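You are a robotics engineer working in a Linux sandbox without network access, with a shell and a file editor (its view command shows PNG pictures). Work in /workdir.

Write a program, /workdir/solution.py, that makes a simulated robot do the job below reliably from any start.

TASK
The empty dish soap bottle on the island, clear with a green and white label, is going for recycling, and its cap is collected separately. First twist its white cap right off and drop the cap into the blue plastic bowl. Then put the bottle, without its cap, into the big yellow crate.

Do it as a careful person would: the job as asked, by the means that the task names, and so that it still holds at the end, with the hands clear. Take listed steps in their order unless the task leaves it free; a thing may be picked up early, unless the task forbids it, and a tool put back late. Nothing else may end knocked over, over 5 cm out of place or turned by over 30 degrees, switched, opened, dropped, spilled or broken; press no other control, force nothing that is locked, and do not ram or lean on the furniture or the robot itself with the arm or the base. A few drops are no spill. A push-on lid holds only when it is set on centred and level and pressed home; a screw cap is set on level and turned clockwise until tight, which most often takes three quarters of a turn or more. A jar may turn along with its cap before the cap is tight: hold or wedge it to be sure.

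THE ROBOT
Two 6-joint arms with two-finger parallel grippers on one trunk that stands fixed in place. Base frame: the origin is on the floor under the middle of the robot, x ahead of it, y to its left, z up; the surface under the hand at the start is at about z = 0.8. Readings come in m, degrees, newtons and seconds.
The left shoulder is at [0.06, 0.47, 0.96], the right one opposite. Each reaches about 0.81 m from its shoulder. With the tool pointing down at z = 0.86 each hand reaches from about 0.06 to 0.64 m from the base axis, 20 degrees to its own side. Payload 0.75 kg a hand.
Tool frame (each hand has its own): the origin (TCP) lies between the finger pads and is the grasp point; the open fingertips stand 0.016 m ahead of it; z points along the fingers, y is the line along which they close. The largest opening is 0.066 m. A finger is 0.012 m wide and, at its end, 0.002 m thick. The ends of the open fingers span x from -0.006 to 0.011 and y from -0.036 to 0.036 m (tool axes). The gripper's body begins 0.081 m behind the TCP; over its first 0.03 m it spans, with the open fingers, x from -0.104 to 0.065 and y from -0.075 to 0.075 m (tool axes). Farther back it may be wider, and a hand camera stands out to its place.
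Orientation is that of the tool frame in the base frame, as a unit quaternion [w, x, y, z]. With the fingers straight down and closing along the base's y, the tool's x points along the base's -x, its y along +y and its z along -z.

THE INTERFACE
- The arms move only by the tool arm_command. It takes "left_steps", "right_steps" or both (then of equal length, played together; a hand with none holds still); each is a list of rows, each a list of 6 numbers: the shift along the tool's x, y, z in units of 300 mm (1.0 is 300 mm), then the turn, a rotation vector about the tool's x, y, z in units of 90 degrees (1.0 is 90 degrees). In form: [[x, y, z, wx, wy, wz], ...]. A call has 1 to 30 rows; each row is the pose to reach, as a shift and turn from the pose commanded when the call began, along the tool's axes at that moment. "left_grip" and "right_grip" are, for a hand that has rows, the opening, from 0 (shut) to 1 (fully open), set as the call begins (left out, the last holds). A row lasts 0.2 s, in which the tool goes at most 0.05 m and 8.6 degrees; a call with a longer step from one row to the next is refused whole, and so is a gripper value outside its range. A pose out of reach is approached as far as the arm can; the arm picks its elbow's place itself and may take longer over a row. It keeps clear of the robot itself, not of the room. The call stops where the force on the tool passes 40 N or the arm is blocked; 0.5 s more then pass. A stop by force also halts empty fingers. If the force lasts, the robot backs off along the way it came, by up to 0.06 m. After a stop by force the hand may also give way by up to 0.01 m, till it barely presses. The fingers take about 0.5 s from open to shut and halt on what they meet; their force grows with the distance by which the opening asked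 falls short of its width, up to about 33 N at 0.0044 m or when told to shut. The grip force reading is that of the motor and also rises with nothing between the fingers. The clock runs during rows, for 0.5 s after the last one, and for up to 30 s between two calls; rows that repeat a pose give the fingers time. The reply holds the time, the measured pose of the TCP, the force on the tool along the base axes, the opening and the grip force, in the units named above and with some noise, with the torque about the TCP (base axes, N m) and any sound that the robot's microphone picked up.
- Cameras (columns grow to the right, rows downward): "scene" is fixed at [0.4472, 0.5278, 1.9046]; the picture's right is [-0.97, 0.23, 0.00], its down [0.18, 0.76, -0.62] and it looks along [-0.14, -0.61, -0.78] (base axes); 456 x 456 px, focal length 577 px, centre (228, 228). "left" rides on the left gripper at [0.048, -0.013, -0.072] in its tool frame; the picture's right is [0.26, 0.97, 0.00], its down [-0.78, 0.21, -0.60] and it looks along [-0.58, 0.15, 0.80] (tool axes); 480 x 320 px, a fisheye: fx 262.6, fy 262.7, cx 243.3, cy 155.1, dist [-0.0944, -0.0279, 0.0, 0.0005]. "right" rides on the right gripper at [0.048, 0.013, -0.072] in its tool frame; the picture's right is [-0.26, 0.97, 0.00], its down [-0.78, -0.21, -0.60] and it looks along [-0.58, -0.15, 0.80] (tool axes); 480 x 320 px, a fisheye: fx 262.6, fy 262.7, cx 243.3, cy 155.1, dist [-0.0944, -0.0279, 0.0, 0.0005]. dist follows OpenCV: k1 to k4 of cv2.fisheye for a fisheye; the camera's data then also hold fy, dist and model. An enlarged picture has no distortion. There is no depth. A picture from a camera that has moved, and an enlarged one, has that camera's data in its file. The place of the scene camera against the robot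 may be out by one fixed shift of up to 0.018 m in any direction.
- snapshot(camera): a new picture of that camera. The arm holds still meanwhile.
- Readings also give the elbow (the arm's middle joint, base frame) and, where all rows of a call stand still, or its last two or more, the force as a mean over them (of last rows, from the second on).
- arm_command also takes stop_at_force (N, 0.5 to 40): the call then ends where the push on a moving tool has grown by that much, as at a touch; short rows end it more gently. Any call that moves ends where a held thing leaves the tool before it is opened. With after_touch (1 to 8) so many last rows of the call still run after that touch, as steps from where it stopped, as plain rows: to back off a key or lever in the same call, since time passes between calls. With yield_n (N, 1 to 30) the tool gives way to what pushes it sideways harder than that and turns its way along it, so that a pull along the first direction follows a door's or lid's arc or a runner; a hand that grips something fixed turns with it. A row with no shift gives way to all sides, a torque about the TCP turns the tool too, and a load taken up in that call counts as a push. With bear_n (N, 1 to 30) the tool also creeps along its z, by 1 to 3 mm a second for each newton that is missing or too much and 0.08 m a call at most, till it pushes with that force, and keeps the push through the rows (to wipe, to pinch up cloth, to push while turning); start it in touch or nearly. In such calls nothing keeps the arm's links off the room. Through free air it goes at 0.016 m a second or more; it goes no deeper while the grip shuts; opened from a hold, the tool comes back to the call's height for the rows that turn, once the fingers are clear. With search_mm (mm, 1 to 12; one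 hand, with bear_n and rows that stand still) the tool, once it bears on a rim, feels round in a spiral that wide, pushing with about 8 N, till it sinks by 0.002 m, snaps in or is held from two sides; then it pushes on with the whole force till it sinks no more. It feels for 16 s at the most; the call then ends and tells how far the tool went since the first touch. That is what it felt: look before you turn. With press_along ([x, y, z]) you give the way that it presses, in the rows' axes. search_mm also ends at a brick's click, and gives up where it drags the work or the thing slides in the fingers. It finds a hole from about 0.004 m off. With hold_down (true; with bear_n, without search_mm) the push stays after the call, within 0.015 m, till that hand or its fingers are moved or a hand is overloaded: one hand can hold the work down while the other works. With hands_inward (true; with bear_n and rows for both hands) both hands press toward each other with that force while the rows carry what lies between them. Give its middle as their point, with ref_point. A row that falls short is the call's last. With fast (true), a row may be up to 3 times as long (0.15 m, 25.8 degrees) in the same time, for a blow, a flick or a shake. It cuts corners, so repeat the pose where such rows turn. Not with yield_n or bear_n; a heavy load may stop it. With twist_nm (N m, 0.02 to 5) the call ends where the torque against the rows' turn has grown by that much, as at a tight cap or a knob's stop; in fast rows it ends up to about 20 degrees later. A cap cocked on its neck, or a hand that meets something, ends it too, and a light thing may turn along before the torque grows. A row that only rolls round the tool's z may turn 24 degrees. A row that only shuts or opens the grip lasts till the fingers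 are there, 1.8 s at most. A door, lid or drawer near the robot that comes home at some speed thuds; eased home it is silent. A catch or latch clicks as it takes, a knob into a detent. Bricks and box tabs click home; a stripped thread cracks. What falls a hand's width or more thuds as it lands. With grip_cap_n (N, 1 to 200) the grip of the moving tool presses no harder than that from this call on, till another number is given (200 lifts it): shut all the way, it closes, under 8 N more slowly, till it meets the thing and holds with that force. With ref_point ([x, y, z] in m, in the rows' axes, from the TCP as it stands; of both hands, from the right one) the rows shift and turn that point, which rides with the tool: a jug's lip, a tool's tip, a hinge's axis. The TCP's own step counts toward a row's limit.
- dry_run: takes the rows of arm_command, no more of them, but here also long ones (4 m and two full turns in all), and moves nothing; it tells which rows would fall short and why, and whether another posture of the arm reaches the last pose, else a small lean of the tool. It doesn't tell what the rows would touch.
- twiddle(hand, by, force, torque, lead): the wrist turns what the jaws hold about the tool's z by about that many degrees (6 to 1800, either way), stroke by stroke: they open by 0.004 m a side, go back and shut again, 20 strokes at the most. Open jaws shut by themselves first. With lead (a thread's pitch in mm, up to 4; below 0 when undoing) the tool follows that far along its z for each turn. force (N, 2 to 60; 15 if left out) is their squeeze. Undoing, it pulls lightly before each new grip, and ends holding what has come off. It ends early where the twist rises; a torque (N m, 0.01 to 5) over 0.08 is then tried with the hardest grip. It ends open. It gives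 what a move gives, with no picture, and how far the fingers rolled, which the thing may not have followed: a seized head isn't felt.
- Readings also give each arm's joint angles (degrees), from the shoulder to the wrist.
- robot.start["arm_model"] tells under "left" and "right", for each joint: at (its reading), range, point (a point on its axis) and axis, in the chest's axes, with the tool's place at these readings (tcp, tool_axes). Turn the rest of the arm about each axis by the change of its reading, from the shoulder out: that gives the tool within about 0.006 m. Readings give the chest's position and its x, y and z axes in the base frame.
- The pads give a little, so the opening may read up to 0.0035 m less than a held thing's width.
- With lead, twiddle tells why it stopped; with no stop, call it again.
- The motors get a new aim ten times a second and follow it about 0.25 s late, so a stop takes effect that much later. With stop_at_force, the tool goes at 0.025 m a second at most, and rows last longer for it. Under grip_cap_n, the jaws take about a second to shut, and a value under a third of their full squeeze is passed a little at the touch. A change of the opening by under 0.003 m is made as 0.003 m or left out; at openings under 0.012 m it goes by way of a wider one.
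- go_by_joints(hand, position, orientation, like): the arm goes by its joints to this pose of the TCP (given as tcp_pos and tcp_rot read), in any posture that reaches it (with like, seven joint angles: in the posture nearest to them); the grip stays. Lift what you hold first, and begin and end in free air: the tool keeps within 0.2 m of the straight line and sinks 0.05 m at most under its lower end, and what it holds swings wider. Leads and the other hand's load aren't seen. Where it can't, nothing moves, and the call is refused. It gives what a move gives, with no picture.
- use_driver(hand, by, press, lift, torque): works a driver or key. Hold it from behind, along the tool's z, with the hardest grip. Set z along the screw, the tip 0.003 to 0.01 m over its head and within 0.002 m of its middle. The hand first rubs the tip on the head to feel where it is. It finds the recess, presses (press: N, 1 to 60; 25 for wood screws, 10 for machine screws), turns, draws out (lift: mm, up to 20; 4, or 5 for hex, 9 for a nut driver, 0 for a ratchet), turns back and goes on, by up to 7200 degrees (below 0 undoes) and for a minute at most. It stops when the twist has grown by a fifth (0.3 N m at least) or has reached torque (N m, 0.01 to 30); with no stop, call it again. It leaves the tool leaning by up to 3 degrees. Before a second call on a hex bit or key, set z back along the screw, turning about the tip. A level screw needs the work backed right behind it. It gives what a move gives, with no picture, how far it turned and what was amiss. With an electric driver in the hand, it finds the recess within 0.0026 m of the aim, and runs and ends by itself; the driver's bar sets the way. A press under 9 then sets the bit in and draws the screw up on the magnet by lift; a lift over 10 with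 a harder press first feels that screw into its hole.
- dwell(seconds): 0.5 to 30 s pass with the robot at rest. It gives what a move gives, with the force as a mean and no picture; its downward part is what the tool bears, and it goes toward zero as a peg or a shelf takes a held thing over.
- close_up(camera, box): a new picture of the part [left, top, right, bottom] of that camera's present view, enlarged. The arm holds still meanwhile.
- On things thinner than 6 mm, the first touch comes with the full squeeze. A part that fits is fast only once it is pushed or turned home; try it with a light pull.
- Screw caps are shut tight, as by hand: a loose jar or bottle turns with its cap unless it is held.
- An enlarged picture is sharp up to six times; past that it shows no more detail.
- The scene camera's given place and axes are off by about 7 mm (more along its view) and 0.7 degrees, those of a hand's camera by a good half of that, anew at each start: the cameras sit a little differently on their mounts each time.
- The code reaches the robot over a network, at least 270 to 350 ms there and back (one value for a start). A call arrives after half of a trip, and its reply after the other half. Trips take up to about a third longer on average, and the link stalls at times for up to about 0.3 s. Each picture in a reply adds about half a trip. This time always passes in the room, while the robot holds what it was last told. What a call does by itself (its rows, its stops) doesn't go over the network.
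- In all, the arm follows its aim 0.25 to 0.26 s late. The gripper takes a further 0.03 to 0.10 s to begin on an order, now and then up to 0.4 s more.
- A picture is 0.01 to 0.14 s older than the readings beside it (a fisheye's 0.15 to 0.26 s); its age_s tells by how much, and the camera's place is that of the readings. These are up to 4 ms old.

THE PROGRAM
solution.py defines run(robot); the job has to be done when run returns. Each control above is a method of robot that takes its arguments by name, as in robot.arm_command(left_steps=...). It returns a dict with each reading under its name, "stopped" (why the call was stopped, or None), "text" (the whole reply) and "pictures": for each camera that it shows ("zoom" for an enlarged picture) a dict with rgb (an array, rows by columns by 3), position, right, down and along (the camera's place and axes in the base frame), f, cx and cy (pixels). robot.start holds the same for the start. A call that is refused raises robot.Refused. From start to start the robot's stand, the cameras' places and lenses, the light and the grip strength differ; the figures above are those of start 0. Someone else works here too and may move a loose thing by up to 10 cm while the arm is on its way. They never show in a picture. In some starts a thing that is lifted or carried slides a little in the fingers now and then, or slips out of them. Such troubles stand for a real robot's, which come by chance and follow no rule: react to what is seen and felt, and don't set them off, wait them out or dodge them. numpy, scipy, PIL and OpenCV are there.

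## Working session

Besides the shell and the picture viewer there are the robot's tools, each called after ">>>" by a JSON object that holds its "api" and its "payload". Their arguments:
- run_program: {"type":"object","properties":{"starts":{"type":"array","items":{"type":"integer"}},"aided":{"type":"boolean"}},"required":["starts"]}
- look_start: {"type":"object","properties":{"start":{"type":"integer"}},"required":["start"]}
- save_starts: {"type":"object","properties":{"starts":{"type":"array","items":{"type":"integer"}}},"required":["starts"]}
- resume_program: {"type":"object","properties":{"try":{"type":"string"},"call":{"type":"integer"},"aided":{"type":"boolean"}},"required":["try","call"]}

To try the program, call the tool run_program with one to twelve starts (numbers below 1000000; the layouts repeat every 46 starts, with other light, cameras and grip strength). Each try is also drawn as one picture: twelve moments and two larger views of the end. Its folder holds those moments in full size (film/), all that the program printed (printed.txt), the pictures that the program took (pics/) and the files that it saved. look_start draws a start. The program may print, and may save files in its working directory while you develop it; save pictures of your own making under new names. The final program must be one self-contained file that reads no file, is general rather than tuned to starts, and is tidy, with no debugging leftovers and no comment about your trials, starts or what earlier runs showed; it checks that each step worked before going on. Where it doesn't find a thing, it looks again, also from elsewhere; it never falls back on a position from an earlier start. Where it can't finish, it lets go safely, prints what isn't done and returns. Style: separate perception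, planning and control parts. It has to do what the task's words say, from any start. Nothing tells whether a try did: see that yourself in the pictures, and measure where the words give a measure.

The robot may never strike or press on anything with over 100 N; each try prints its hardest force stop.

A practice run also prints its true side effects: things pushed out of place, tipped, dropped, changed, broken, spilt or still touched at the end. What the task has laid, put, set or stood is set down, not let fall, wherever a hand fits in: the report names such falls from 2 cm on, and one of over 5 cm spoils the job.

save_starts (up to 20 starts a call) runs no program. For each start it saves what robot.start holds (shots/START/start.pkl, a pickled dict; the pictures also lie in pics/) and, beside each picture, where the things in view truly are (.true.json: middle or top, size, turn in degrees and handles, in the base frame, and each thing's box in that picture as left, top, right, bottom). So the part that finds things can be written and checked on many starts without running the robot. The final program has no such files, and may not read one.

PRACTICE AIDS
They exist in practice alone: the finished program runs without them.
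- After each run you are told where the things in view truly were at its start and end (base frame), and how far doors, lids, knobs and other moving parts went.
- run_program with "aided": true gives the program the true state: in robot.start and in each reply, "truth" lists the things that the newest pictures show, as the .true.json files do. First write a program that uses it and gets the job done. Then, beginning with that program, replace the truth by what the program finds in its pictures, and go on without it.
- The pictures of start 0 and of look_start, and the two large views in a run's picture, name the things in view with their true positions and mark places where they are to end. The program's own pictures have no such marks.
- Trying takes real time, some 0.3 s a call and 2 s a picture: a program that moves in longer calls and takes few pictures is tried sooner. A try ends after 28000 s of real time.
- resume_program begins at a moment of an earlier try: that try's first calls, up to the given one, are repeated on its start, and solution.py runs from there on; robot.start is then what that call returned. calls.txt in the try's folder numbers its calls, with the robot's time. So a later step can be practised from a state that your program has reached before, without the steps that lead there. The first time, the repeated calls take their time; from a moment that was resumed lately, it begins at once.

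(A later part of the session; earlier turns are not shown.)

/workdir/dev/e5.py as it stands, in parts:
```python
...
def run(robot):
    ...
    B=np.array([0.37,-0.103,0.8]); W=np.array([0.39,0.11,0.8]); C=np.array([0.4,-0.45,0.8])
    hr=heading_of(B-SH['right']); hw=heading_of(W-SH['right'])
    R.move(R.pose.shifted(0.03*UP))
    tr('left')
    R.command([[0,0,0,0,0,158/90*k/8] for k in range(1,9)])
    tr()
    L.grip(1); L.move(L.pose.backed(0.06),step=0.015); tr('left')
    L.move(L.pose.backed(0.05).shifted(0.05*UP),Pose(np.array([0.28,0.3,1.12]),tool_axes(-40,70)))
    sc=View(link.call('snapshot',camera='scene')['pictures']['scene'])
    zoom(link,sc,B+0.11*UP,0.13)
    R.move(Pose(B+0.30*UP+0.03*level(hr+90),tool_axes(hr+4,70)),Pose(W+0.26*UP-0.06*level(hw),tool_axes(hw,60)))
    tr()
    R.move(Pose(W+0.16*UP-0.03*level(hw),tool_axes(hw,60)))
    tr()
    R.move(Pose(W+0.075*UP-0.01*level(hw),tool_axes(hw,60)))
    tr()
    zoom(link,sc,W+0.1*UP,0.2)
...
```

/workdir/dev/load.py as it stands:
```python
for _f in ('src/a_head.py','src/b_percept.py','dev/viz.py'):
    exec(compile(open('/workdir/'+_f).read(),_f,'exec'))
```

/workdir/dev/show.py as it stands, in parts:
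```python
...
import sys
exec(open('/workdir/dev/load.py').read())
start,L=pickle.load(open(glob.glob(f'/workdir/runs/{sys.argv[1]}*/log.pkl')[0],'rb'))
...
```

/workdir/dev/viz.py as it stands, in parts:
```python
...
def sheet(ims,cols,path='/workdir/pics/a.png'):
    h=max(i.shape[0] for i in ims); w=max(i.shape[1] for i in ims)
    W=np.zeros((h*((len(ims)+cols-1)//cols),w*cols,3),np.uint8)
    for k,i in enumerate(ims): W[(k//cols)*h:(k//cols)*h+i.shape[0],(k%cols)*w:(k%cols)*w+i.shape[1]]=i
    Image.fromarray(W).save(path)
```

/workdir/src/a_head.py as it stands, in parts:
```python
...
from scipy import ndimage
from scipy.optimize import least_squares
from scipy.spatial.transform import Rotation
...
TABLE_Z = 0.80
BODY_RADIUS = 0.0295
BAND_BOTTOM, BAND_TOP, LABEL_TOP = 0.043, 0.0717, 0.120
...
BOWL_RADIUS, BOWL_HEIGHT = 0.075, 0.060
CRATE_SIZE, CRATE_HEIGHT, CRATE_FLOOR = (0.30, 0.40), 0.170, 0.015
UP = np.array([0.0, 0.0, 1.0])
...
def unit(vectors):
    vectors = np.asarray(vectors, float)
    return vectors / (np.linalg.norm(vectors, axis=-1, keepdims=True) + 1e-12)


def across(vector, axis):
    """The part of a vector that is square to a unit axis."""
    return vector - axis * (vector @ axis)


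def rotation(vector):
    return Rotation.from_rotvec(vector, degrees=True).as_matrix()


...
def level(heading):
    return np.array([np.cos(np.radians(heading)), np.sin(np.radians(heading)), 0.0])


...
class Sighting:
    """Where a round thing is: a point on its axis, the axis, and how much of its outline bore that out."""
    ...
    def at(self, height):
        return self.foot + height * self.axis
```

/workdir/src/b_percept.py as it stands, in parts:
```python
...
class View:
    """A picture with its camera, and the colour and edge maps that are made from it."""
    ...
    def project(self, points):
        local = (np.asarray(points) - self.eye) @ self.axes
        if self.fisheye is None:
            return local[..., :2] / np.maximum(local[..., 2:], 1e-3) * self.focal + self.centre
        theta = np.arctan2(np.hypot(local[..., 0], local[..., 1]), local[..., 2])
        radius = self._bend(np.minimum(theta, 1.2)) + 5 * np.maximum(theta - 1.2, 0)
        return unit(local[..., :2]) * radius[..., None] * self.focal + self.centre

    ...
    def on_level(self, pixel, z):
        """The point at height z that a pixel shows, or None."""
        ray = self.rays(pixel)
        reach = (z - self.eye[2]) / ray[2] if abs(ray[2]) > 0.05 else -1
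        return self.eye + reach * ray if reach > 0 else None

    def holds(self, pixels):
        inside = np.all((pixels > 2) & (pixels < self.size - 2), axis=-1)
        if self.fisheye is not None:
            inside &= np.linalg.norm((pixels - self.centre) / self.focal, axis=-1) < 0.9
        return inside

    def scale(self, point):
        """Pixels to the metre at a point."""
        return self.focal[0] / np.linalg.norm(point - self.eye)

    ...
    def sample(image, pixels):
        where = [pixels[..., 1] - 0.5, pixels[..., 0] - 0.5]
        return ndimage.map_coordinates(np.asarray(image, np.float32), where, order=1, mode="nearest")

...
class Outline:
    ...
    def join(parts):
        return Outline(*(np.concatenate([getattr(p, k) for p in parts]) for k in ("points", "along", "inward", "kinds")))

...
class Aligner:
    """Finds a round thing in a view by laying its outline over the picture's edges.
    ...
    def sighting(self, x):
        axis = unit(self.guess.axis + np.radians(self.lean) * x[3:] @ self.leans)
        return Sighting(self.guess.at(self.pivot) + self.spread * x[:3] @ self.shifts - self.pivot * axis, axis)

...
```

View /workdir/pics/a.png

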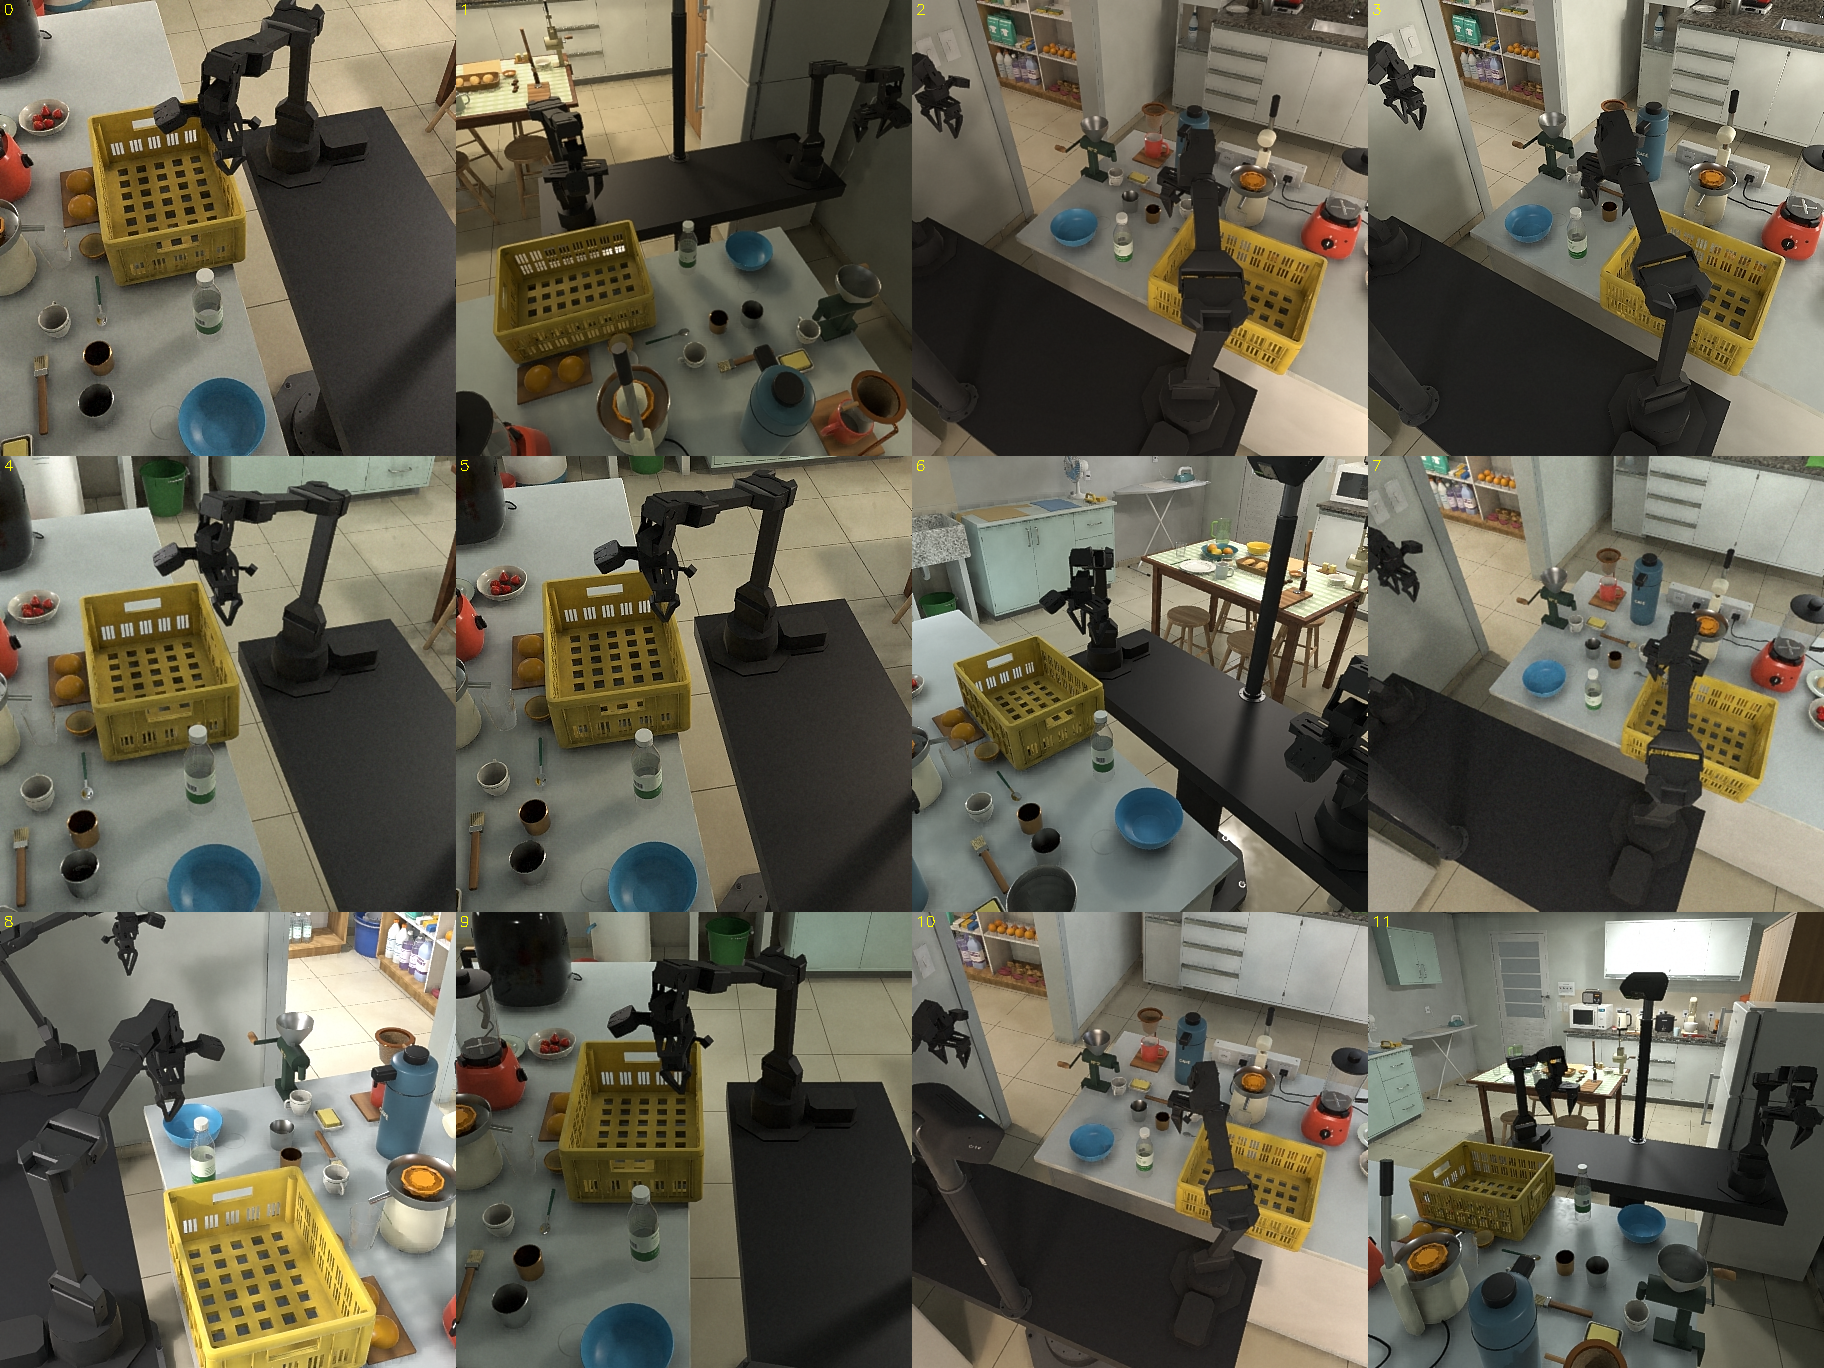

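```bash
cd /workdir && sed -i 's/^RING_INNER, RING_OUTER, RING_BOTTOM, RING_TOP = .*/RING_INNER, RING_OUTER, RING_BOTTOM, RING_TOP = 0.0127, 0.0157, 0.195, 0.1971/; s/^BOWL_RADIUS, BOWL_HEIGHT = .*/BOWL_RADIUS, BOWL_HEIGHT = 0.080, 0.060/' src/a_head.py && python3 - <<'E'
exec(open('dev/load.py').read())
ims=[]
for n in [1,6,7,8,11,13,17,22,25,31,38,44]:
    s=pickle.load(open(f'shots/{n}/start.pkl','rb'))
    v=View(s['pictures']['scene'])
    im=(v.rgb*0.55+40).astype(np.uint8)
    im[v.dark]=(0,0,0); im[v.green]=(0,255,0); im[v.blue]=(0,90,255); im[v.yellow]=(255,255,0)
    cv2.putText(im,str(n),(3,14),0,0.5,(255,0,0),2); ims.append(im)
sheet(ims,4)
E
```

```text
(no output)
```

View /workdir/pics/a.png

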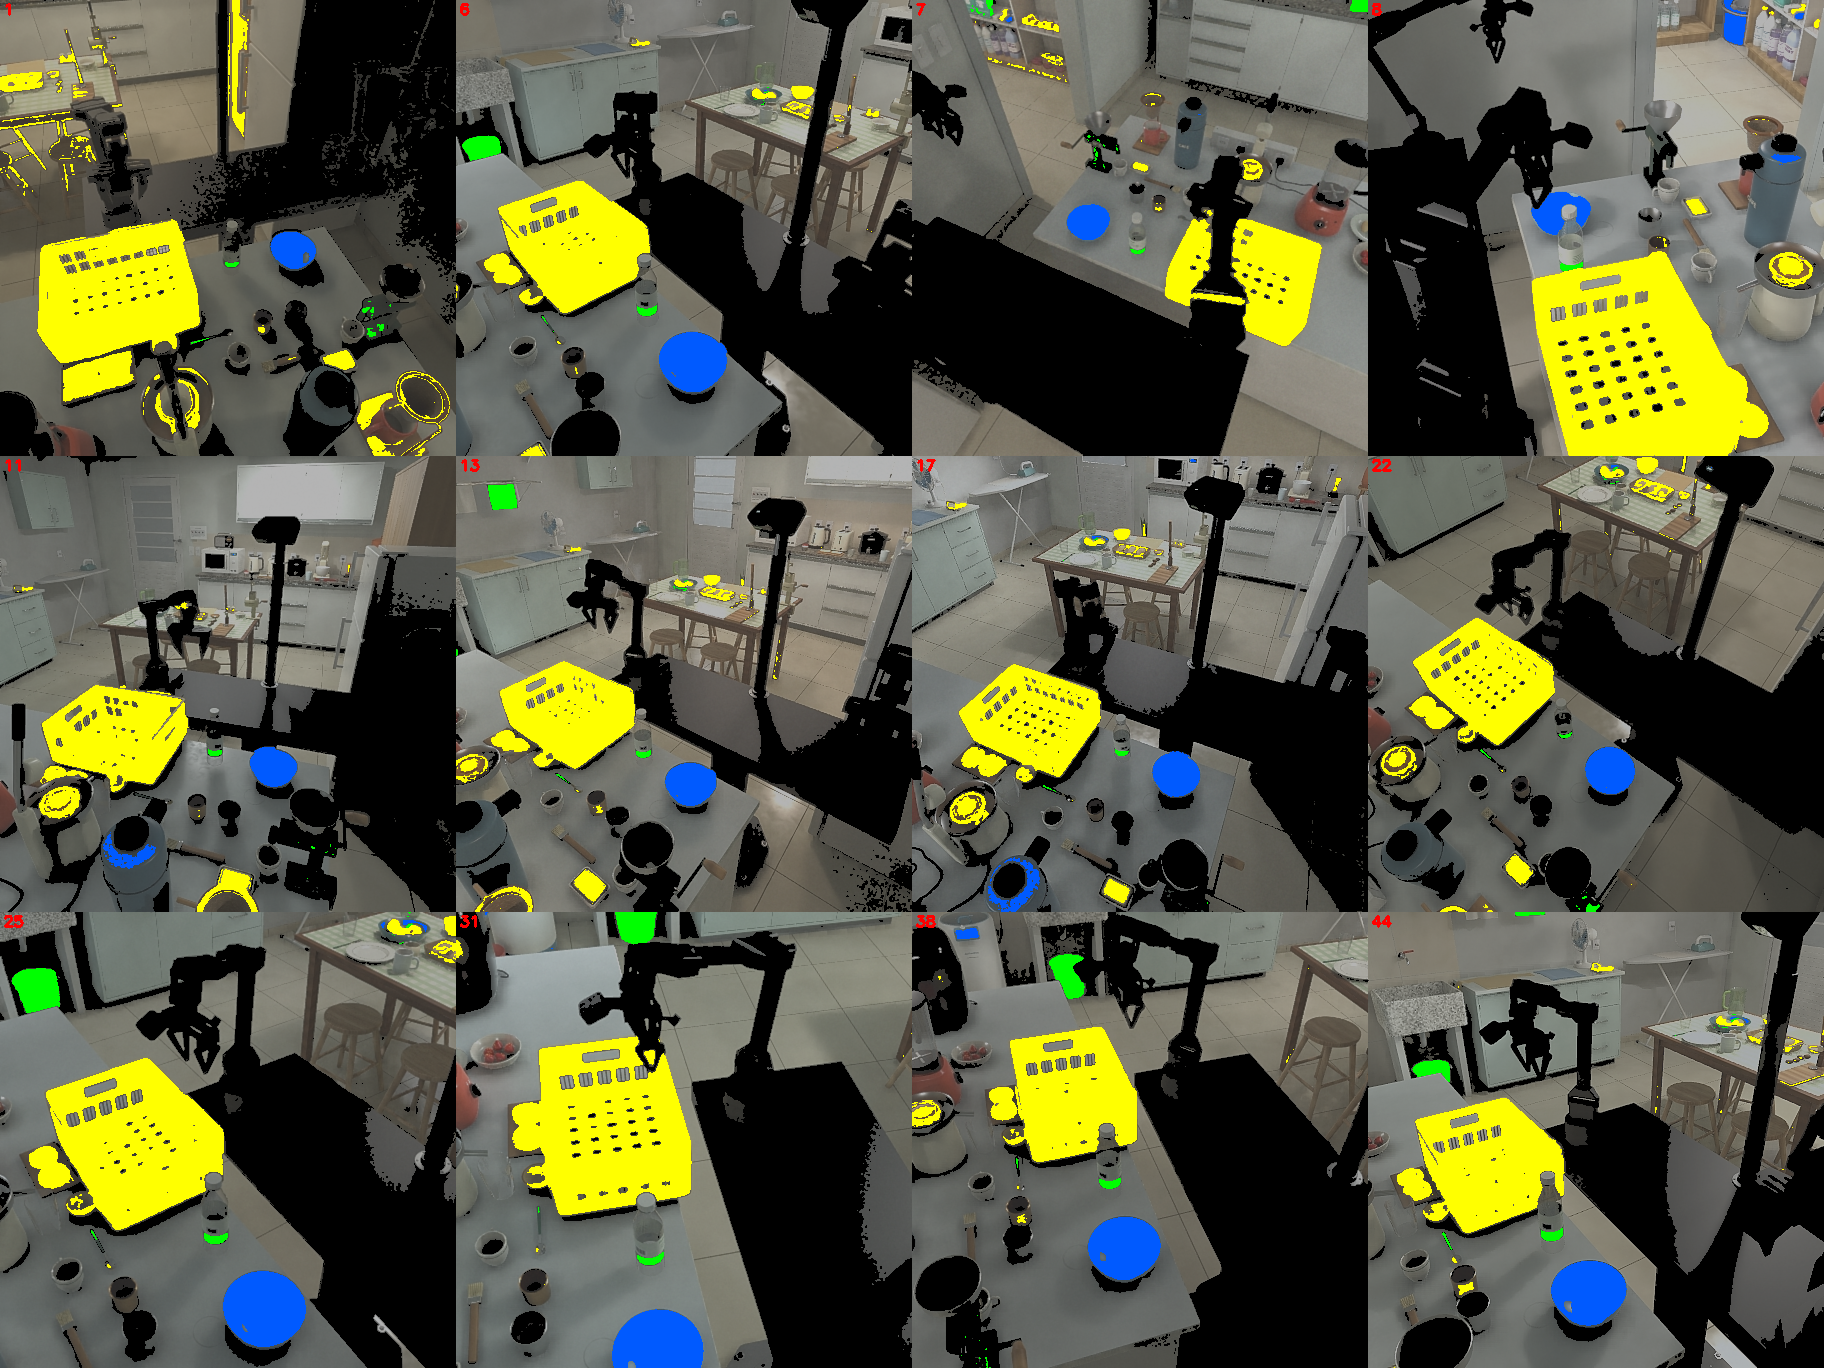

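```bash
cd /workdir && python3 - <<'E'
exec(open('dev/load.py').read())
rows=[]
for n in range(60):
    s=pickle.load(open(f'shots/{n}/start.pkl','rb'))
    T={t['name']:t for f in glob.glob(f'shots/{n}/pics/*.true.json') for t in json.load(open(f))['things']}
    for cam in ('scene','right'):
        v=View(s['pictures'][cam])
        B=np.array(T['dish soap bottle']['centre']); B[2]=0.8
        chroma=v.log-v.bright[...,None]
        ok=(v.bright>np.log(70))&(v.log.max(2)<np.log(255))
        cast=np.median(chroma[ok],axis=0)
        def win(P,m):
            c=v.project(P); r=m*v.scale(P)
            if not v.holds(c): return None
            a=np.clip(np.r_[c-r,c+r],0,None).astype(int); return v.log[a[1]:a[3],a[0]:a[2]].reshape(-1,3)
        out=[n,cam=='right',cast[0]-cast[1],cast[2]-cast[1]]
        w=win(B+0.057*UP,0.06)
        for c in (0,cast):
            out.append(np.nan if w is None else np.percentile((w-c)[:,1]-np.maximum((w-c)[:,0],(w-c)[:,2]),97))
        w=win(B+[0.02,0.21,0.045],0.04)
        for c in (0,cast):
            out.append(np.nan if w is None else np.percentile((w-c)[:,2]-(w-c)[:,0],40))
        w=win(B+[0.03,-0.35,0.1],0.14)
        for c in (0,cast):
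            out.append(np.nan if w is None else np.percentile(np.minimum((w-c)[:,0],(w-c)[:,1])-(w-c)[:,2],80))
        rows.append(out)
rows=np.array(rows,float)
print('cast r, cast b, green raw/wb, blue raw/wb, yellow raw/wb')
for k in (0,1):
    r=rows[rows[:,1]==k][:,2:]
    print(np.nanpercentile(r,[0,5,50,95,100],axis=0).round(2), np.isnan(r).sum(0))
E
```

```text
cast r, cast b, green raw/wb, blue raw/wb, yellow raw/wb
[[-0.06 -0.19  0.11  0.06  0.48  0.72  0.78  0.65]
 [-0.04 -0.17  0.19  0.09  0.65  0.78  0.79  0.7 ]
 [ 0.01 -0.1   0.34  0.29  0.75  0.85  0.88  0.78]
 [ 0.07 -0.05  0.44  0.36  0.83  0.92  0.99  0.87]
 [ 0.16 -0.02  0.48  0.41  0.86  0.97  1.01  0.93]] [0 0 0 0 0 0 0 0]
[[-0.05 -0.21  0.07  0.04  0.01  0.22  0.76  0.65]
 [-0.03 -0.2   0.09  0.06  0.37  0.54  0.77  0.67]
 [ 0.02 -0.14  0.17  0.11  0.68  0.85  0.85  0.71]
 [ 0.09 -0.06  0.27  0.18  0.84  0.95  0.91  0.76]
 [ 0.12 -0.05  0.35  0.25  0.89  1.    0.96  0.79]] [0 0 0 0 4 4 0 0]
```

```bash
cd /workdir && cat > src/b2_find.py <<'E'
def on_island(point):
    """Whether a point is on the part of the island that lies before the robot."""
    return point is not None and 0.15 < point[0] < 0.70 and abs(point[1]) < 0.75


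def patches(mask, least):
    """The pixels of each patch of a mask that has at least so many, the largest patch first."""
    count, labels, stats, _ = cv2.connectedComponentsWithStats(mask.astype(np.uint8))
    large = sorted((k for k in range(1, count) if stats[k, 4] >= least), key=lambda k: -stats[k, 4])
    return [np.argwhere(labels == k)[:, ::-1] + 0.5 for k in large]


def label_guesses(view):
    """Upright bottles that would explain the green patches in a view, the likeliest first."""
    guesses = []
    for pixels in patches(ndimage.binary_closing(view.green, iterations=2), 8):
        band = view.on_level(pixels.mean(axis=0), TABLE_Z + (BAND_BOTTOM + BAND_TOP) / 2)
        if on_island(band):
            sight = unit(band - view.eye)
            expected = 2 * BODY_RADIUS * (BAND_TOP - BAND_BOTTOM) * np.hypot(*sight[:2]) * view.scale(band) ** 2
            misfit = abs(np.log(len(pixels) / expected))
            foot = band + 0.75 * BODY_RADIUS * unit(across(sight, UP))
            if misfit < 2.2:
                guesses.append((misfit, Sighting(np.r_[foot[:2], TABLE_Z], UP)))
    return [sighting for _, sighting in sorted(guesses, key=lambda g: g[0])]


def stood_on_table(sighting, eye):
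    """Slides a sighting along the line of sight until its foot is at the table's height."""
    middle = sighting.at(LABEL_TOP)
    middle = eye + (middle - eye) * (TABLE_Z + LABEL_TOP - eye[2]) / (middle[2] - eye[2])
    return Sighting(middle - LABEL_TOP * UP, UP, sighting.support)


def bowl_wall(offsets, height):
    """How far level offsets from the bowl's middle lie outside its wall at a height."""
    return np.linalg.norm(offsets, axis=-1) - BOWL_RADIUS * np.interp(height / BOWL_HEIGHT, (0, 0.25, 0.5, 1), (0.44, 0.66, 0.81, 1))


def crate_wall(offsets, height):
    """How far level offsets from the crate's middle lie outside its wall at a height."""
    return np.max(np.abs(offsets) - np.array(CRATE_SIZE) / 2, axis=-1)


@dataclass
class Container:
    """An open, upright container: the middle of its base, its turn, and the share of it that showed its colour."""
    foot: np.ndarray
    turn: float
    support: float


def fit_container(view, mask, wall, height, width, turns):
    """Places a container on the table so that its silhouette covers one colour; dark pixels may hide it."""
    heights = np.linspace(0, height, 6)
    best = None
    for pixels in patches(ndimage.binary_closing(mask, iterations=2), 60)[:4]:
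        middle = view.on_level(pixels.mean(axis=0), TABLE_Z + 0.6 * height)
        if not on_island(middle):
            continue
        reach = 1.1 * width * view.scale(middle)
        low, high = np.maximum(pixels.mean(axis=0) - reach, 0), np.minimum(pixels.mean(axis=0) + reach, view.size)
        pitch = max(np.sqrt(np.prod(high - low) / 5000), 1)
        grid = np.stack(np.meshgrid(*(np.arange(a + pitch / 2, b, pitch) for a, b in zip(low, high))), axis=-1).reshape(-1, 2)
        rays = view.rays(grid)
        coloured = view.sample(mask, grid)
        free = view.holds(grid) & (rays[:, 2] < -0.05) & ((view.sample(view.dark, grid) < 0.5) | (coloured > 0.5))
        rays, coloured = rays[free], coloured[free]
        crossings = view.eye[:2] + ((TABLE_Z + heights[:, None] - view.eye[2]) / rays[:, 2])[..., None] * rays[:, :2]
        soft = pitch / view.scale(middle)

        def covered(x):
            offsets = (crossings - middle[:2] - x[:2] * width) @ rotation(UP * 90 * x[2])[:2, :2]
            return np.clip(0.5 - np.min([wall(o, h) for o, h in zip(offsets, heights)], axis=0) / (2 * soft), 0, 1)

        def cost(x):
            return -covered(x) @ (coloured - 0.45)

        for turn in turns:
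            first = np.array([0, 0, turn / 90])
            x = minimize(cost, first, method="Nelder-Mead",
                         options=dict(initial_simplex=first + np.vstack([np.zeros(3), 0.2 * np.eye(3)]), xatol=0.004, fatol=1)).x
            foot, inside = np.r_[middle[:2] + x[:2] * width, TABLE_Z], covered(x)
            full = (0.8 * width * view.scale(foot) / pitch) ** 2
            support = min(inside @ coloured / max(inside.sum(), 0.4 * full), 1.0)
            merit = -cost(x) / full
            if best is None or merit > best[0]:
                best = merit, Container(foot, 90 * x[2], float(support))
    return best[1] if best and best[1].support > 0.55 else None


def find_bowl(view):
    return fit_container(view, view.blue, bowl_wall, BOWL_HEIGHT, 2 * BOWL_RADIUS, turns=(0,))


def find_crate(view):
    return fit_container(view, view.yellow, crate_wall, CRATE_HEIGHT, max(CRATE_SIZE), turns=(0, 60, 120))


E
sed -i 's/from scipy.optimize import least_squares/from scipy.optimize import least_squares, minimize/' src/a_head.py
sed -i "s#'src/b_percept.py',#'src/b_percept.py','src/b2_find.py',#" dev/load.py
cat > dev/ev1.py <<'E'
exec(open('/workdir/dev/load.py').read())
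import sys
cam=sys.argv[1]
for n in range(60):
    s=pickle.load(open(f'shots/{n}/start.pkl','rb'))
    T={t['name']:t for f in glob.glob(f'shots/{n}/pics/*.true.json') for t in json.load(open(f))['things']}
    v=View(s['pictures'][cam])
    B=np.array(T['dish soap bottle']['centre']); B[2]=0.8
    t=time.time(); g=label_guesses(v); w=find_bowl(v); t1=time.time(); c=find_crate(v); t2=time.time()
    f=lambda o,P: None if o is None else f"{np.round((o.foot-P)[:2]*1000).astype(int)} {o.support:.2f}"
    print(n,len(g),[np.round((x.foot-B)[:2]*1000).astype(int).tolist() for x in g[:1]],'bowl',f(w,B+[0.02,0.21,0]),'crate',f(c,B+[0.03,-0.35,0]),c and round((c.turn+90)%180-90),f'{t1-t:.1f} {t2-t1:.1f}')
E
python3 dev/ev1.py scene
```

```text
0 2 [[-23, -8]] bowl [-21  -8] 0.95 crate [-17 -16] 0.87 0 0.1 0.6
1 3 [[297, 335]] bowl [ 9 -8] 0.87 crate [ 50 -19] 0.89 16 0.1 0.3
2 1 [[-6, 1]] bowl [-6  5] 0.95 crate [ 4 -5] 0.90 0 0.1 0.5
3 1 [[19, -3]] bowl [19 -1] 0.95 crate [25 -5] 0.88 1 0.1 0.4
4 1 [[-7, 0]] bowl [-7  1] 0.95 crate [ -6 -11] 0.88 0 0.1 0.2
5 2 [[8, -4]] bowl [ 8 -6] 0.94 crate [ 16 -12] 0.88 1 0.1 0.5
6 1 [[4, -11]] bowl [ 4 -8] 0.97 crate [ -4 -17] 0.89 3 0.1 0.6
7 1 [[14, 11]] bowl [14 14] 0.96 crate [28  9] 0.87 1 0.1 0.3
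8 1 [[2, 4]] bowl [ 2 -2] 0.72 crate [11 -2] 0.90 3 0.1 0.2
9 2 [[-4, 2]] bowl [-2  2] 0.96 crate [-2 14] 0.88 -1 0.1 0.5
10 1 [[-3, -8]] bowl [-4 -8] 0.94 crate [11 -5] 0.87 1 0.1 0.6
11 1 [[2, -9]] bowl [ 8 -9] 0.95 crate [  3 -11] 0.88 2 0.1 0.3
12 2 [[18, 5]] bowl [16  4] 0.93 crate [24  3] 0.88 2 0.1 0.5
13 2 [[12, 0]] bowl [14  1] 0.94 crate [ 3 -3] 0.90 1 0.1 0.3
14 2 [[-22, -33]] bowl [-18 -24] 0.97 crate [-28 -55] 0.90 2 0.1 0.6
15 1 [[-6, -12]] bowl [-8 -9] 0.96 crate [ -7 -16] 0.89 3 0.1 0.6
16 2 [[-26, -6]] bowl [-21  -3] 0.95 crate [-33 -13] 0.87 1 0.1 0.6
17 2 [[8, 5]] bowl [6 8] 0.96 crate [ 3 14] 0.87 -1 0.1 0.3
18 1 [[2, 13]] bowl [ 5 14] 0.96 crate [ 7 10] 0.87 -1 0.1 0.5
19 2 [[21, 9]] bowl [19 10] 0.94 crate [27 12] 0.86 -1 0.1 0.5
20 2 [[-10, 3]] bowl [-8  5] 0.91 crate [-12   1] 0.92 0 0.0 0.4
21 1 [[-14, -8]] bowl [-20  -5] 0.97 crate [-11 -11] 0.89 2 0.1 0.3
22 2 [[9, 12]] bowl [7 9] 0.94 crate [ 8 12] 0.89 -1 0.1 0.3
23 1 [[-2, -5]] bowl [-1 -1] 0.97 crate [ -1 -16] 0.87 0 0.1 0.2
24 1 [[-23, -7]] bowl [-18  -4] 0.97 crate [-29 -16] 0.89 -1 0.1 0.6
25 1 [[-10, -7]] bowl [-12  -5] 0.97 crate [-7 -9] 0.88 2 0.1 0.6
26 2 [[-5, 17]] bowl [-6 15] 0.93 crate [-7 16] 0.89 0 0.1 0.3
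27 2 [[12, -12]] bowl [12 -9] 0.96 crate [ 15 -15] 0.90 2 0.1 0.3
28 2 [[-21, -8]] bowl [-17   0] 0.96 crate [-29 -23] 0.91 1 0.0 0.6
29 1 [[14, -8]] bowl [ 9 -6] 0.96 crate [  9 -14] 0.88 1 0.1 0.7
30 1 [[-10, -14]] bowl [-9 -9] 0.98 crate [-12 -21] 0.86 1 0.1 0.5
31 1 [[9, 18]] bowl [12 15] 0.96 crate [10 17] 0.85 -1 0.1 0.5
32 1 [[-9, -20]] bowl [ -8 -13] 0.95 crate [-14 -40] 0.93 2 0.0 0.3
33 2 [[0, -15]] bowl [  2 -16] 0.96 crate [  0 -13] 0.87 0 0.1 0.5
34 2 [[5, 6]] bowl [ 6 10] 0.94 crate [3 1] 0.89 0 0.0 0.3
35 2 [[-6, 18]] bowl [-5 17] 0.94 crate [-6 27] 0.87 2 0.1 0.7
36 2 [[5, -3]] bowl [ 7 -1] 0.97 crate [  7 -15] 0.90 0 0.1 0.3
37 3 [[12, -9]] bowl [14 -7] 0.96 crate [ 17 -11] 0.89 0 0.1 0.5
38 1 [[-8, 1]] bowl [-5  5] 0.96 crate [-10  -9] 0.87 1 0.1 0.6
39 2 [[-3, 8]] bowl [-3  7] 0.94 crate [-1  1] 0.87 -1 0.1 0.5
40 1 [[-1, 0]] bowl [-7  1] 0.92 crate [ -4 -10] 0.91 2 0.1 0.7
41 2 [[6, -1]] bowl [6 0] 0.92 crate [  1 -11] 0.87 2 0.1 0.9
42 1 [[-7, -13]] bowl [-7 -8] 0.97 crate [-18 -23] 0.89 0 0.1 0.4
43 2 [[2, -2]] bowl [ 3 -3] 0.95 crate [  9 -11] 0.87 -1 0.1 0.8
44 2 [[-3, 11]] bowl [-3  9] 0.93 crate [-3 25] 0.85 1 0.0 0.6
45 1 [[-16, -4]] bowl [-23  -3] 0.75 crate [-24 -14] 0.92 1 0.1 0.3
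46 2 [[9, 0]] bowl [10 -1] 0.95 crate [14 -3] 0.88 0 0.1 0.8
47 2 [[8, -13]] bowl [  7 -11] 0.96 crate [  0 -16] 0.90 0 0.1 0.3
48 1 [[11, -31]] bowl [  4 -28] 0.97 crate [ 16 -29] 0.87 3 0.0 0.3
49 2 [[-3, -5]] bowl [-4 -4] 0.94 crate [ 3 -9] 0.88 -1 0.1 0.2
50 1 [[-9, 10]] bowl [-9 11] 0.96 crate [-5  9] 0.85 -2 0.1 0.3
51 1 [[-7, -18]] bowl [-13 -17] 0.74 crate [-17 -32] 0.92 0 0.1 0.3
52 2 [[-10, -5]] bowl [-10  -6] 0.93 crate [-2 -1] 0.85 -1 0.1 0.5
53 3 [[15, 11]] bowl [18 10] 0.92 crate [12 14] 0.89 -2 0.0 0.6
54 1 [[25, -22]] bowl [ 25 -16] 0.97 crate [ 24 -39] 0.86 1 0.1 0.5
55 3 [[-17, 6]] bowl [-11  12] 0.98 crate [-25  -4] 0.93 0 0.0 0.4
56 1 [[-14, -12]] bowl [-12 -11] 0.96 crate [ -5 -23] 0.88 1 0.1 0.2
57 1 [[-3, 6]] bowl [-6  7] 0.97 crate [8 4] 0.88 0 0.1 0.5
58 2 [[17, 3]] bowl [13  2] 0.93 crate [15  4] 0.91 2 0.0 0.7
59 2 [[11, 14]] bowl [10 13] 0.92 crate [14 20] 0.85 1 0.1 0.8
```

```bash
cd /workdir && python3 - <<'E'
exec(open('dev/load.py').read())
L=pickle.load(open('runs/006_start1/log.pkl','rb'))
for i,(n,k,o) in enumerate(L):
    if o.get('pictures'): print(i,n,{a:b for a,b in k.items()},list(o['pictures']))
s=pickle.load(open('shots/1/start.pkl','rb')); v=View(s['pictures']['scene'])
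print([g.foot for g in label_guesses(v)])
E
cat runs/007_start2/notes.txt | cut -c1-220 | head -50
```

```text
0 close_up {'camera': 'scene', 'box': [193, 205, 274, 286]} ['zoom']
1 close_up {'camera': 'scene', 'box': [261, 219, 324, 283]} ['zoom']
3 snapshot {'camera': 'left'} ['left']
5 snapshot {'camera': 'left'} ['left']
7 snapshot {'camera': 'left'} ['left']
9 snapshot {'camera': 'left'} ['left']
12 snapshot {'camera': 'left'} ['left']
14 snapshot {'camera': 'left'} ['left']
16 snapshot {'camera': 'left'} ['left']
18 snapshot {'camera': 'right'} ['right']
20 snapshot {'camera': 'right'} ['right']
22 snapshot {'camera': 'right'} ['right']
24 snapshot {'camera': 'right'} ['right']
26 snapshot {'camera': 'right'} ['right']
27 close_up {'camera': 'right', 'box': [150, 0, 330, 180]} ['zoom']
[array([0.6669, 0.185 , 0.8   ]), array([ 0.3806, -0.1587,  0.8   ]), array([ 0.6057, -0.3287,  0.8   ])]
[1] arm_ l t=4.0 n 15  [0.2834, 0.0592, 1.0214] F [-0.9, -2.5, 7.5] Mz -0.05 w 0.0659 0.0 q [62, -3, 112, -2, 26, 1]  
[2]    fit capped_bottle at [ 0.369  -0.1045  0.9324] moved [-1.  -4.5 12.4] axis [0.2 3. ] sup 0.89 tool [-68.6  -4.1 193.2]
[3] arm_ l t=6.7 n 5  [0.3177, -0.0075, 0.9457] F [-5.2, 7.5, 4.1] Mz 0.09 w 0.0659 0.1 q [61, 19, 121, -2, -36, 3]  
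[4]    fit capped_bottle at [ 0.3698 -0.1018  0.9252] moved [ 0.8  2.9 -2.2] axis [0.9 2. ] sup 0.81 tool [ -6.    2.  109.3]
[5] arm_ l t=8.7 n 2  [0.3372, -0.0418, 0.9433] F [-7.9, 11.5, 2.7] Mz 0.02 w 0.0659 0.0 q [61, 25, 112, -2, -34, 3]  
[6] arm_ l t=9.7 n 1  [0.3391, -0.0431, 0.9413] F [-8.2, 10.9, 3.2] Mz 0.07 w 0.0659 0.0 q [61, 25, 111, -3, -32, 4]  
[7]    fit capped_bottle at [ 0.3693 -0.1021  0.9242] moved [-0.5 -0.3 -0.9] axis [0.7 2. ] sup 0.76 tool [ 0.6 -0.6 68.2]
[8] arm_ l t=11.8 n 2  [0.3525, -0.0651, 0.9338] F [-5.6, 12.9, 3.7] Mz -0.1 w 0.0659 0.0 q [61, 30, 104, -2, -31, 2]  
[9] arm_ l t=12.8 n 1  [0.3522, -0.0685, 0.9331] F [-7.0, 14.4, 2.6] Mz 0.05 w 0.0659 0.0 q [61, 30, 104, -2, -30, 3]  
[10]    fit capped_bottle at [ 0.3689 -0.1018  0.9233] moved [-0.3  0.3 -0.9] axis [0.6 2.2] sup 0.81 tool [ 0.7 -0.8 38.2]
[11] arm_ l t=14.8 n 2  [0.3684, -0.1023, 0.923] F [-6.5, 14.9, 4.3] Mz -0.08 w 0.0659 0.0 q [61, 37, 94, -3, -27, 4]  
[12]    fit capped_bottle at [ 0.3687 -0.1013  0.9225] moved [-0.3  0.5 -0.9] axis [0.5 2.2] sup 0.78 tool [ 0.6  0.1 -1.2]
[12] cam [ 0.0036 -0.0038 -0.0074]
[13] arm_ l t=17.4 n 1 {'left_grip': 0.0} [0.3691, -0.1029, 0.9232] F [-4.8, 12.2, 3.1] Mz -0.11 w 0.052 32.9 q [61, 37, 93, -2, -27, 3]  
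[14]    fit capped_bottle at [ 0.3691 -0.1018  0.9225] moved [ 0.4 -0.6  0.1] axis [0.1 2.2] sup 0.72 tool [ 0.5  0.5 -1. ]
[15] arm_ r t=20.7 n 8  [0.3418, -0.1395, 1.1055] F [-13.3, -16.0, -14.0] Mz -0.04 w 0.0659 0.0 q [50, 17, 59, 0, 105, 0]  
[16]    fit capped_bottle at [ 0.3763 -0.102   1.0122] moved [ 7.5  4.3 -5.4] axis [-5.9  0.2] sup 0.65 tool [-49.7  -2.2  93.2]
[17] arm_ r t=23.3 n 4  [0.3727, -0.101, 1.0573] F [-4.6, -9.0, -2.0] Mz 0.03 w 0.0659 0.0 q [52, 24, 58, -5, 95, 1]  
[18] arm_ r t=24.5 n 1  [0.3728, -0.0995, 1.0551] F [6.3, 6.3, 8.2] Mz -0.01 w 0.0659 0.1 q [52, 24, 58, -5, 94, 1]  
[19] arm_ r t=25.5 n 1  [0.3718, -0.0997, 1.0527] F [5.5, 8.4, 6.5] Mz 0.03 w 0.0659 0.2 q [52, 24, 59, -5, 94, 1]  
[20]    fit capped_bottle at [ 0.3735 -0.0977  1.0087] moved [-2.8  4.3 -3.5] axis [-6.3 -0.3] sup 0.67 tool [ 0.7  3.8 43.7]
[21] arm_ r t=27.6 n 2  [0.373, -0.0988, 1.0131] F [8.1, 11.5, 6.0] Mz 0.04 w 0.0659 0.1 q [52, 24, 66, -5, 87, 2]  
[22] arm_ r t=28.6 n 1  [0.3738, -0.0978, 1.0091] F [14.4, 16.9, 7.5] Mz -0.08 w 0.0659 0.0 q [52, 24, 67, -5, 86, 2]  
[23] arm_ r t=29.6 n 1  [0.3729, -0.0982, 1.0119] F [7.8, 9.5, -2.2] Mz -0.02 w 0.0659 0.0 q [52, 23, 67, -5, 86, 2]  
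[24]    fit capped_bottle at [ 0.3712 -0.0967  1.0076] moved [-2.3  1.  -1.1] axis [-6.4 -0.6] sup 0.63 tool [0.6 2.8 4.2]
[24] cam [-0.0015 -0.0038  0.0006]
[26] arm_ r t=32.1 n 1 {'right_grip': 0.0} [0.3712, -0.0972, 1.0131] F [6.3, 7.7, 0.2] Mz 0.04 w 0.0306 32.6 q [52, 23, 67, -5, 86, 2]  
[28] twid r t=71.9 n 0 {'by': -720, 'force': 30, 'torque': 1.5, 'lead': -3} [0.3691, -0.096, 1.0083] F [9.4, 11.8, 8.5] Mz -0.21 w 0.0302 32.9 q [53, 23, 69, -5, 84, -174] the arm has no room for the strokes fingers roll
[29] [('dish soap bottle', [0.37, -0.102, 0.907], -90.0, 1), ('dish soap bottle cap', [0.368, -0.102, 1.011], 63.0, 1)]
[31] arm_ r t=74.4 n 4  [0.365, -0.0993, 1.0354] F [-14.2, -22.8, -26.0] Mz -0.22 w 0.0302 33.1 q [53, 23, 63, -6, 91, -174]  
[34] arm_ r t=76.7 n 2  [0.3466, -0.1172, 1.0369] F [-11.1, -18.0, -7.7] Mz 0.02 w 0.0302 33.4 q [53, 18, 70, -6, 91, -174] stopped in row 2 (right hand): the force on the tool passed its limit at 40 N (the readings are 
```

```bash
cd /workdir && cat > dev/ev2.py <<'E'
exec(open('/workdir/dev/load.py').read())
rng=np.random.default_rng(0)
for r in (0,1,2,4,8,9,11,25):
    L=pickle.load(open(f'runs/006_start{r}/log.pkl','rb'))
    s=pickle.load(open(f'shots/{r}/start.pkl','rb'))
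    T={t['name']:t for f in glob.glob(f'shots/{r}/pics/*.true.json') for t in json.load(open(f))['things']}
    B=np.array(T['dish soap bottle']['centre']); B[2]=0.8
    out=[]
    for i,(n,k,o) in enumerate(L):
        for c,p in o.get('pictures',{}).items():
            if i in (1,27) or i>22: continue
            v=View(p)
            a=Aligner(v,capped_bottle,Sighting(B,UP),0.115,0.015,3).best()
            h=rng.uniform(0,360)
            w=Aligner(v,capped_bottle,Sighting(a.foot+0.06*level(h),a.axis),0.115,0.006,2).best()
            g=label_guesses(v)
            out.append(f"{c[0]}{a.support:.2f}/{w.support:.2f}/"+(f"{np.linalg.norm(g[0].foot[:2]-a.at(0.057)[:2])*1000:.0f}" if g else '-'))
    print(r,' '.join(out))
E
time python3 dev/ev2.py
```

```text
0 z0.93/0.33/1 l0.89/0.24/4 l0.88/0.14/5 l0.14/0.00/13 l0.84/0.30/5 l0.81/0.70/- l0.78/0.47/- l0.80/0.36/- r0.83/0.23/7 r0.77/0.16/7 r0.65/0.14/11
1 z0.92/0.21/2 l0.88/0.39/17 l0.89/0.22/14 l0.33/0.01/7 l0.88/0.24/8 l0.95/0.76/- l0.83/0.59/107 l0.83/0.30/113 r0.80/0.23/508 r0.72/0.19/8 r0.69/0.34/9
2 z0.95/0.11/11 l0.86/0.41/5 l0.81/0.10/8 l0.15/0.06/17 l0.86/0.22/5 l0.93/0.55/- l0.80/0.42/156 l0.84/0.42/153 r0.73/0.05/- r0.78/0.23/- r0.53/0.26/-
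4 z0.93/0.45/5 l0.83/0.43/0 l0.78/0.30/10 l0.23/0.26/12 l0.83/0.33/1 l0.77/0.56/- l0.78/0.40/101 l0.81/0.51/90 r0.79/0.32/7 r0.73/0.20/7 r0.73/0.27/7
8 z0.87/0.18/7 l0.87/0.39/2 l0.87/0.27/2 l0.23/0.14/8 l0.87/0.18/2 l0.92/0.73/- l0.75/0.39/- l0.80/0.33/- r0.76/0.17/7 r0.73/0.17/7 r0.58/0.24/6
9 z0.88/0.14/2 l0.84/0.31/9 l0.83/0.31/9 l0.25/0.03/12 l0.86/0.16/9 l0.95/0.53/- l0.83/0.31/- l0.84/0.26/- r0.83/0.17/524 r0.77/0.23/8 r0.59/0.17/7
11 z0.85/0.14/4 l0.85/0.26/12 l0.85/0.34/11 l0.32/0.06/6 l0.88/0.39/12 l0.68/0.49/- l0.78/0.59/- l0.54/0.26/- r0.79/0.22/481 r0.80/0.28/8 r0.66/0.30/9
25 z0.95/0.20/0 l0.87/0.29/8 l0.82/0.11/10 l0.06/0.00/43 l0.88/0.42/8 l0.87/0.63/610 l0.87/0.41/82 l0.85/0.38/81 r0.80/0.15/419 r0.78/0.13/8 r0.71/0.09/7
real	1m1.092s
user	1m0.532s
sys	0m0.646s
```

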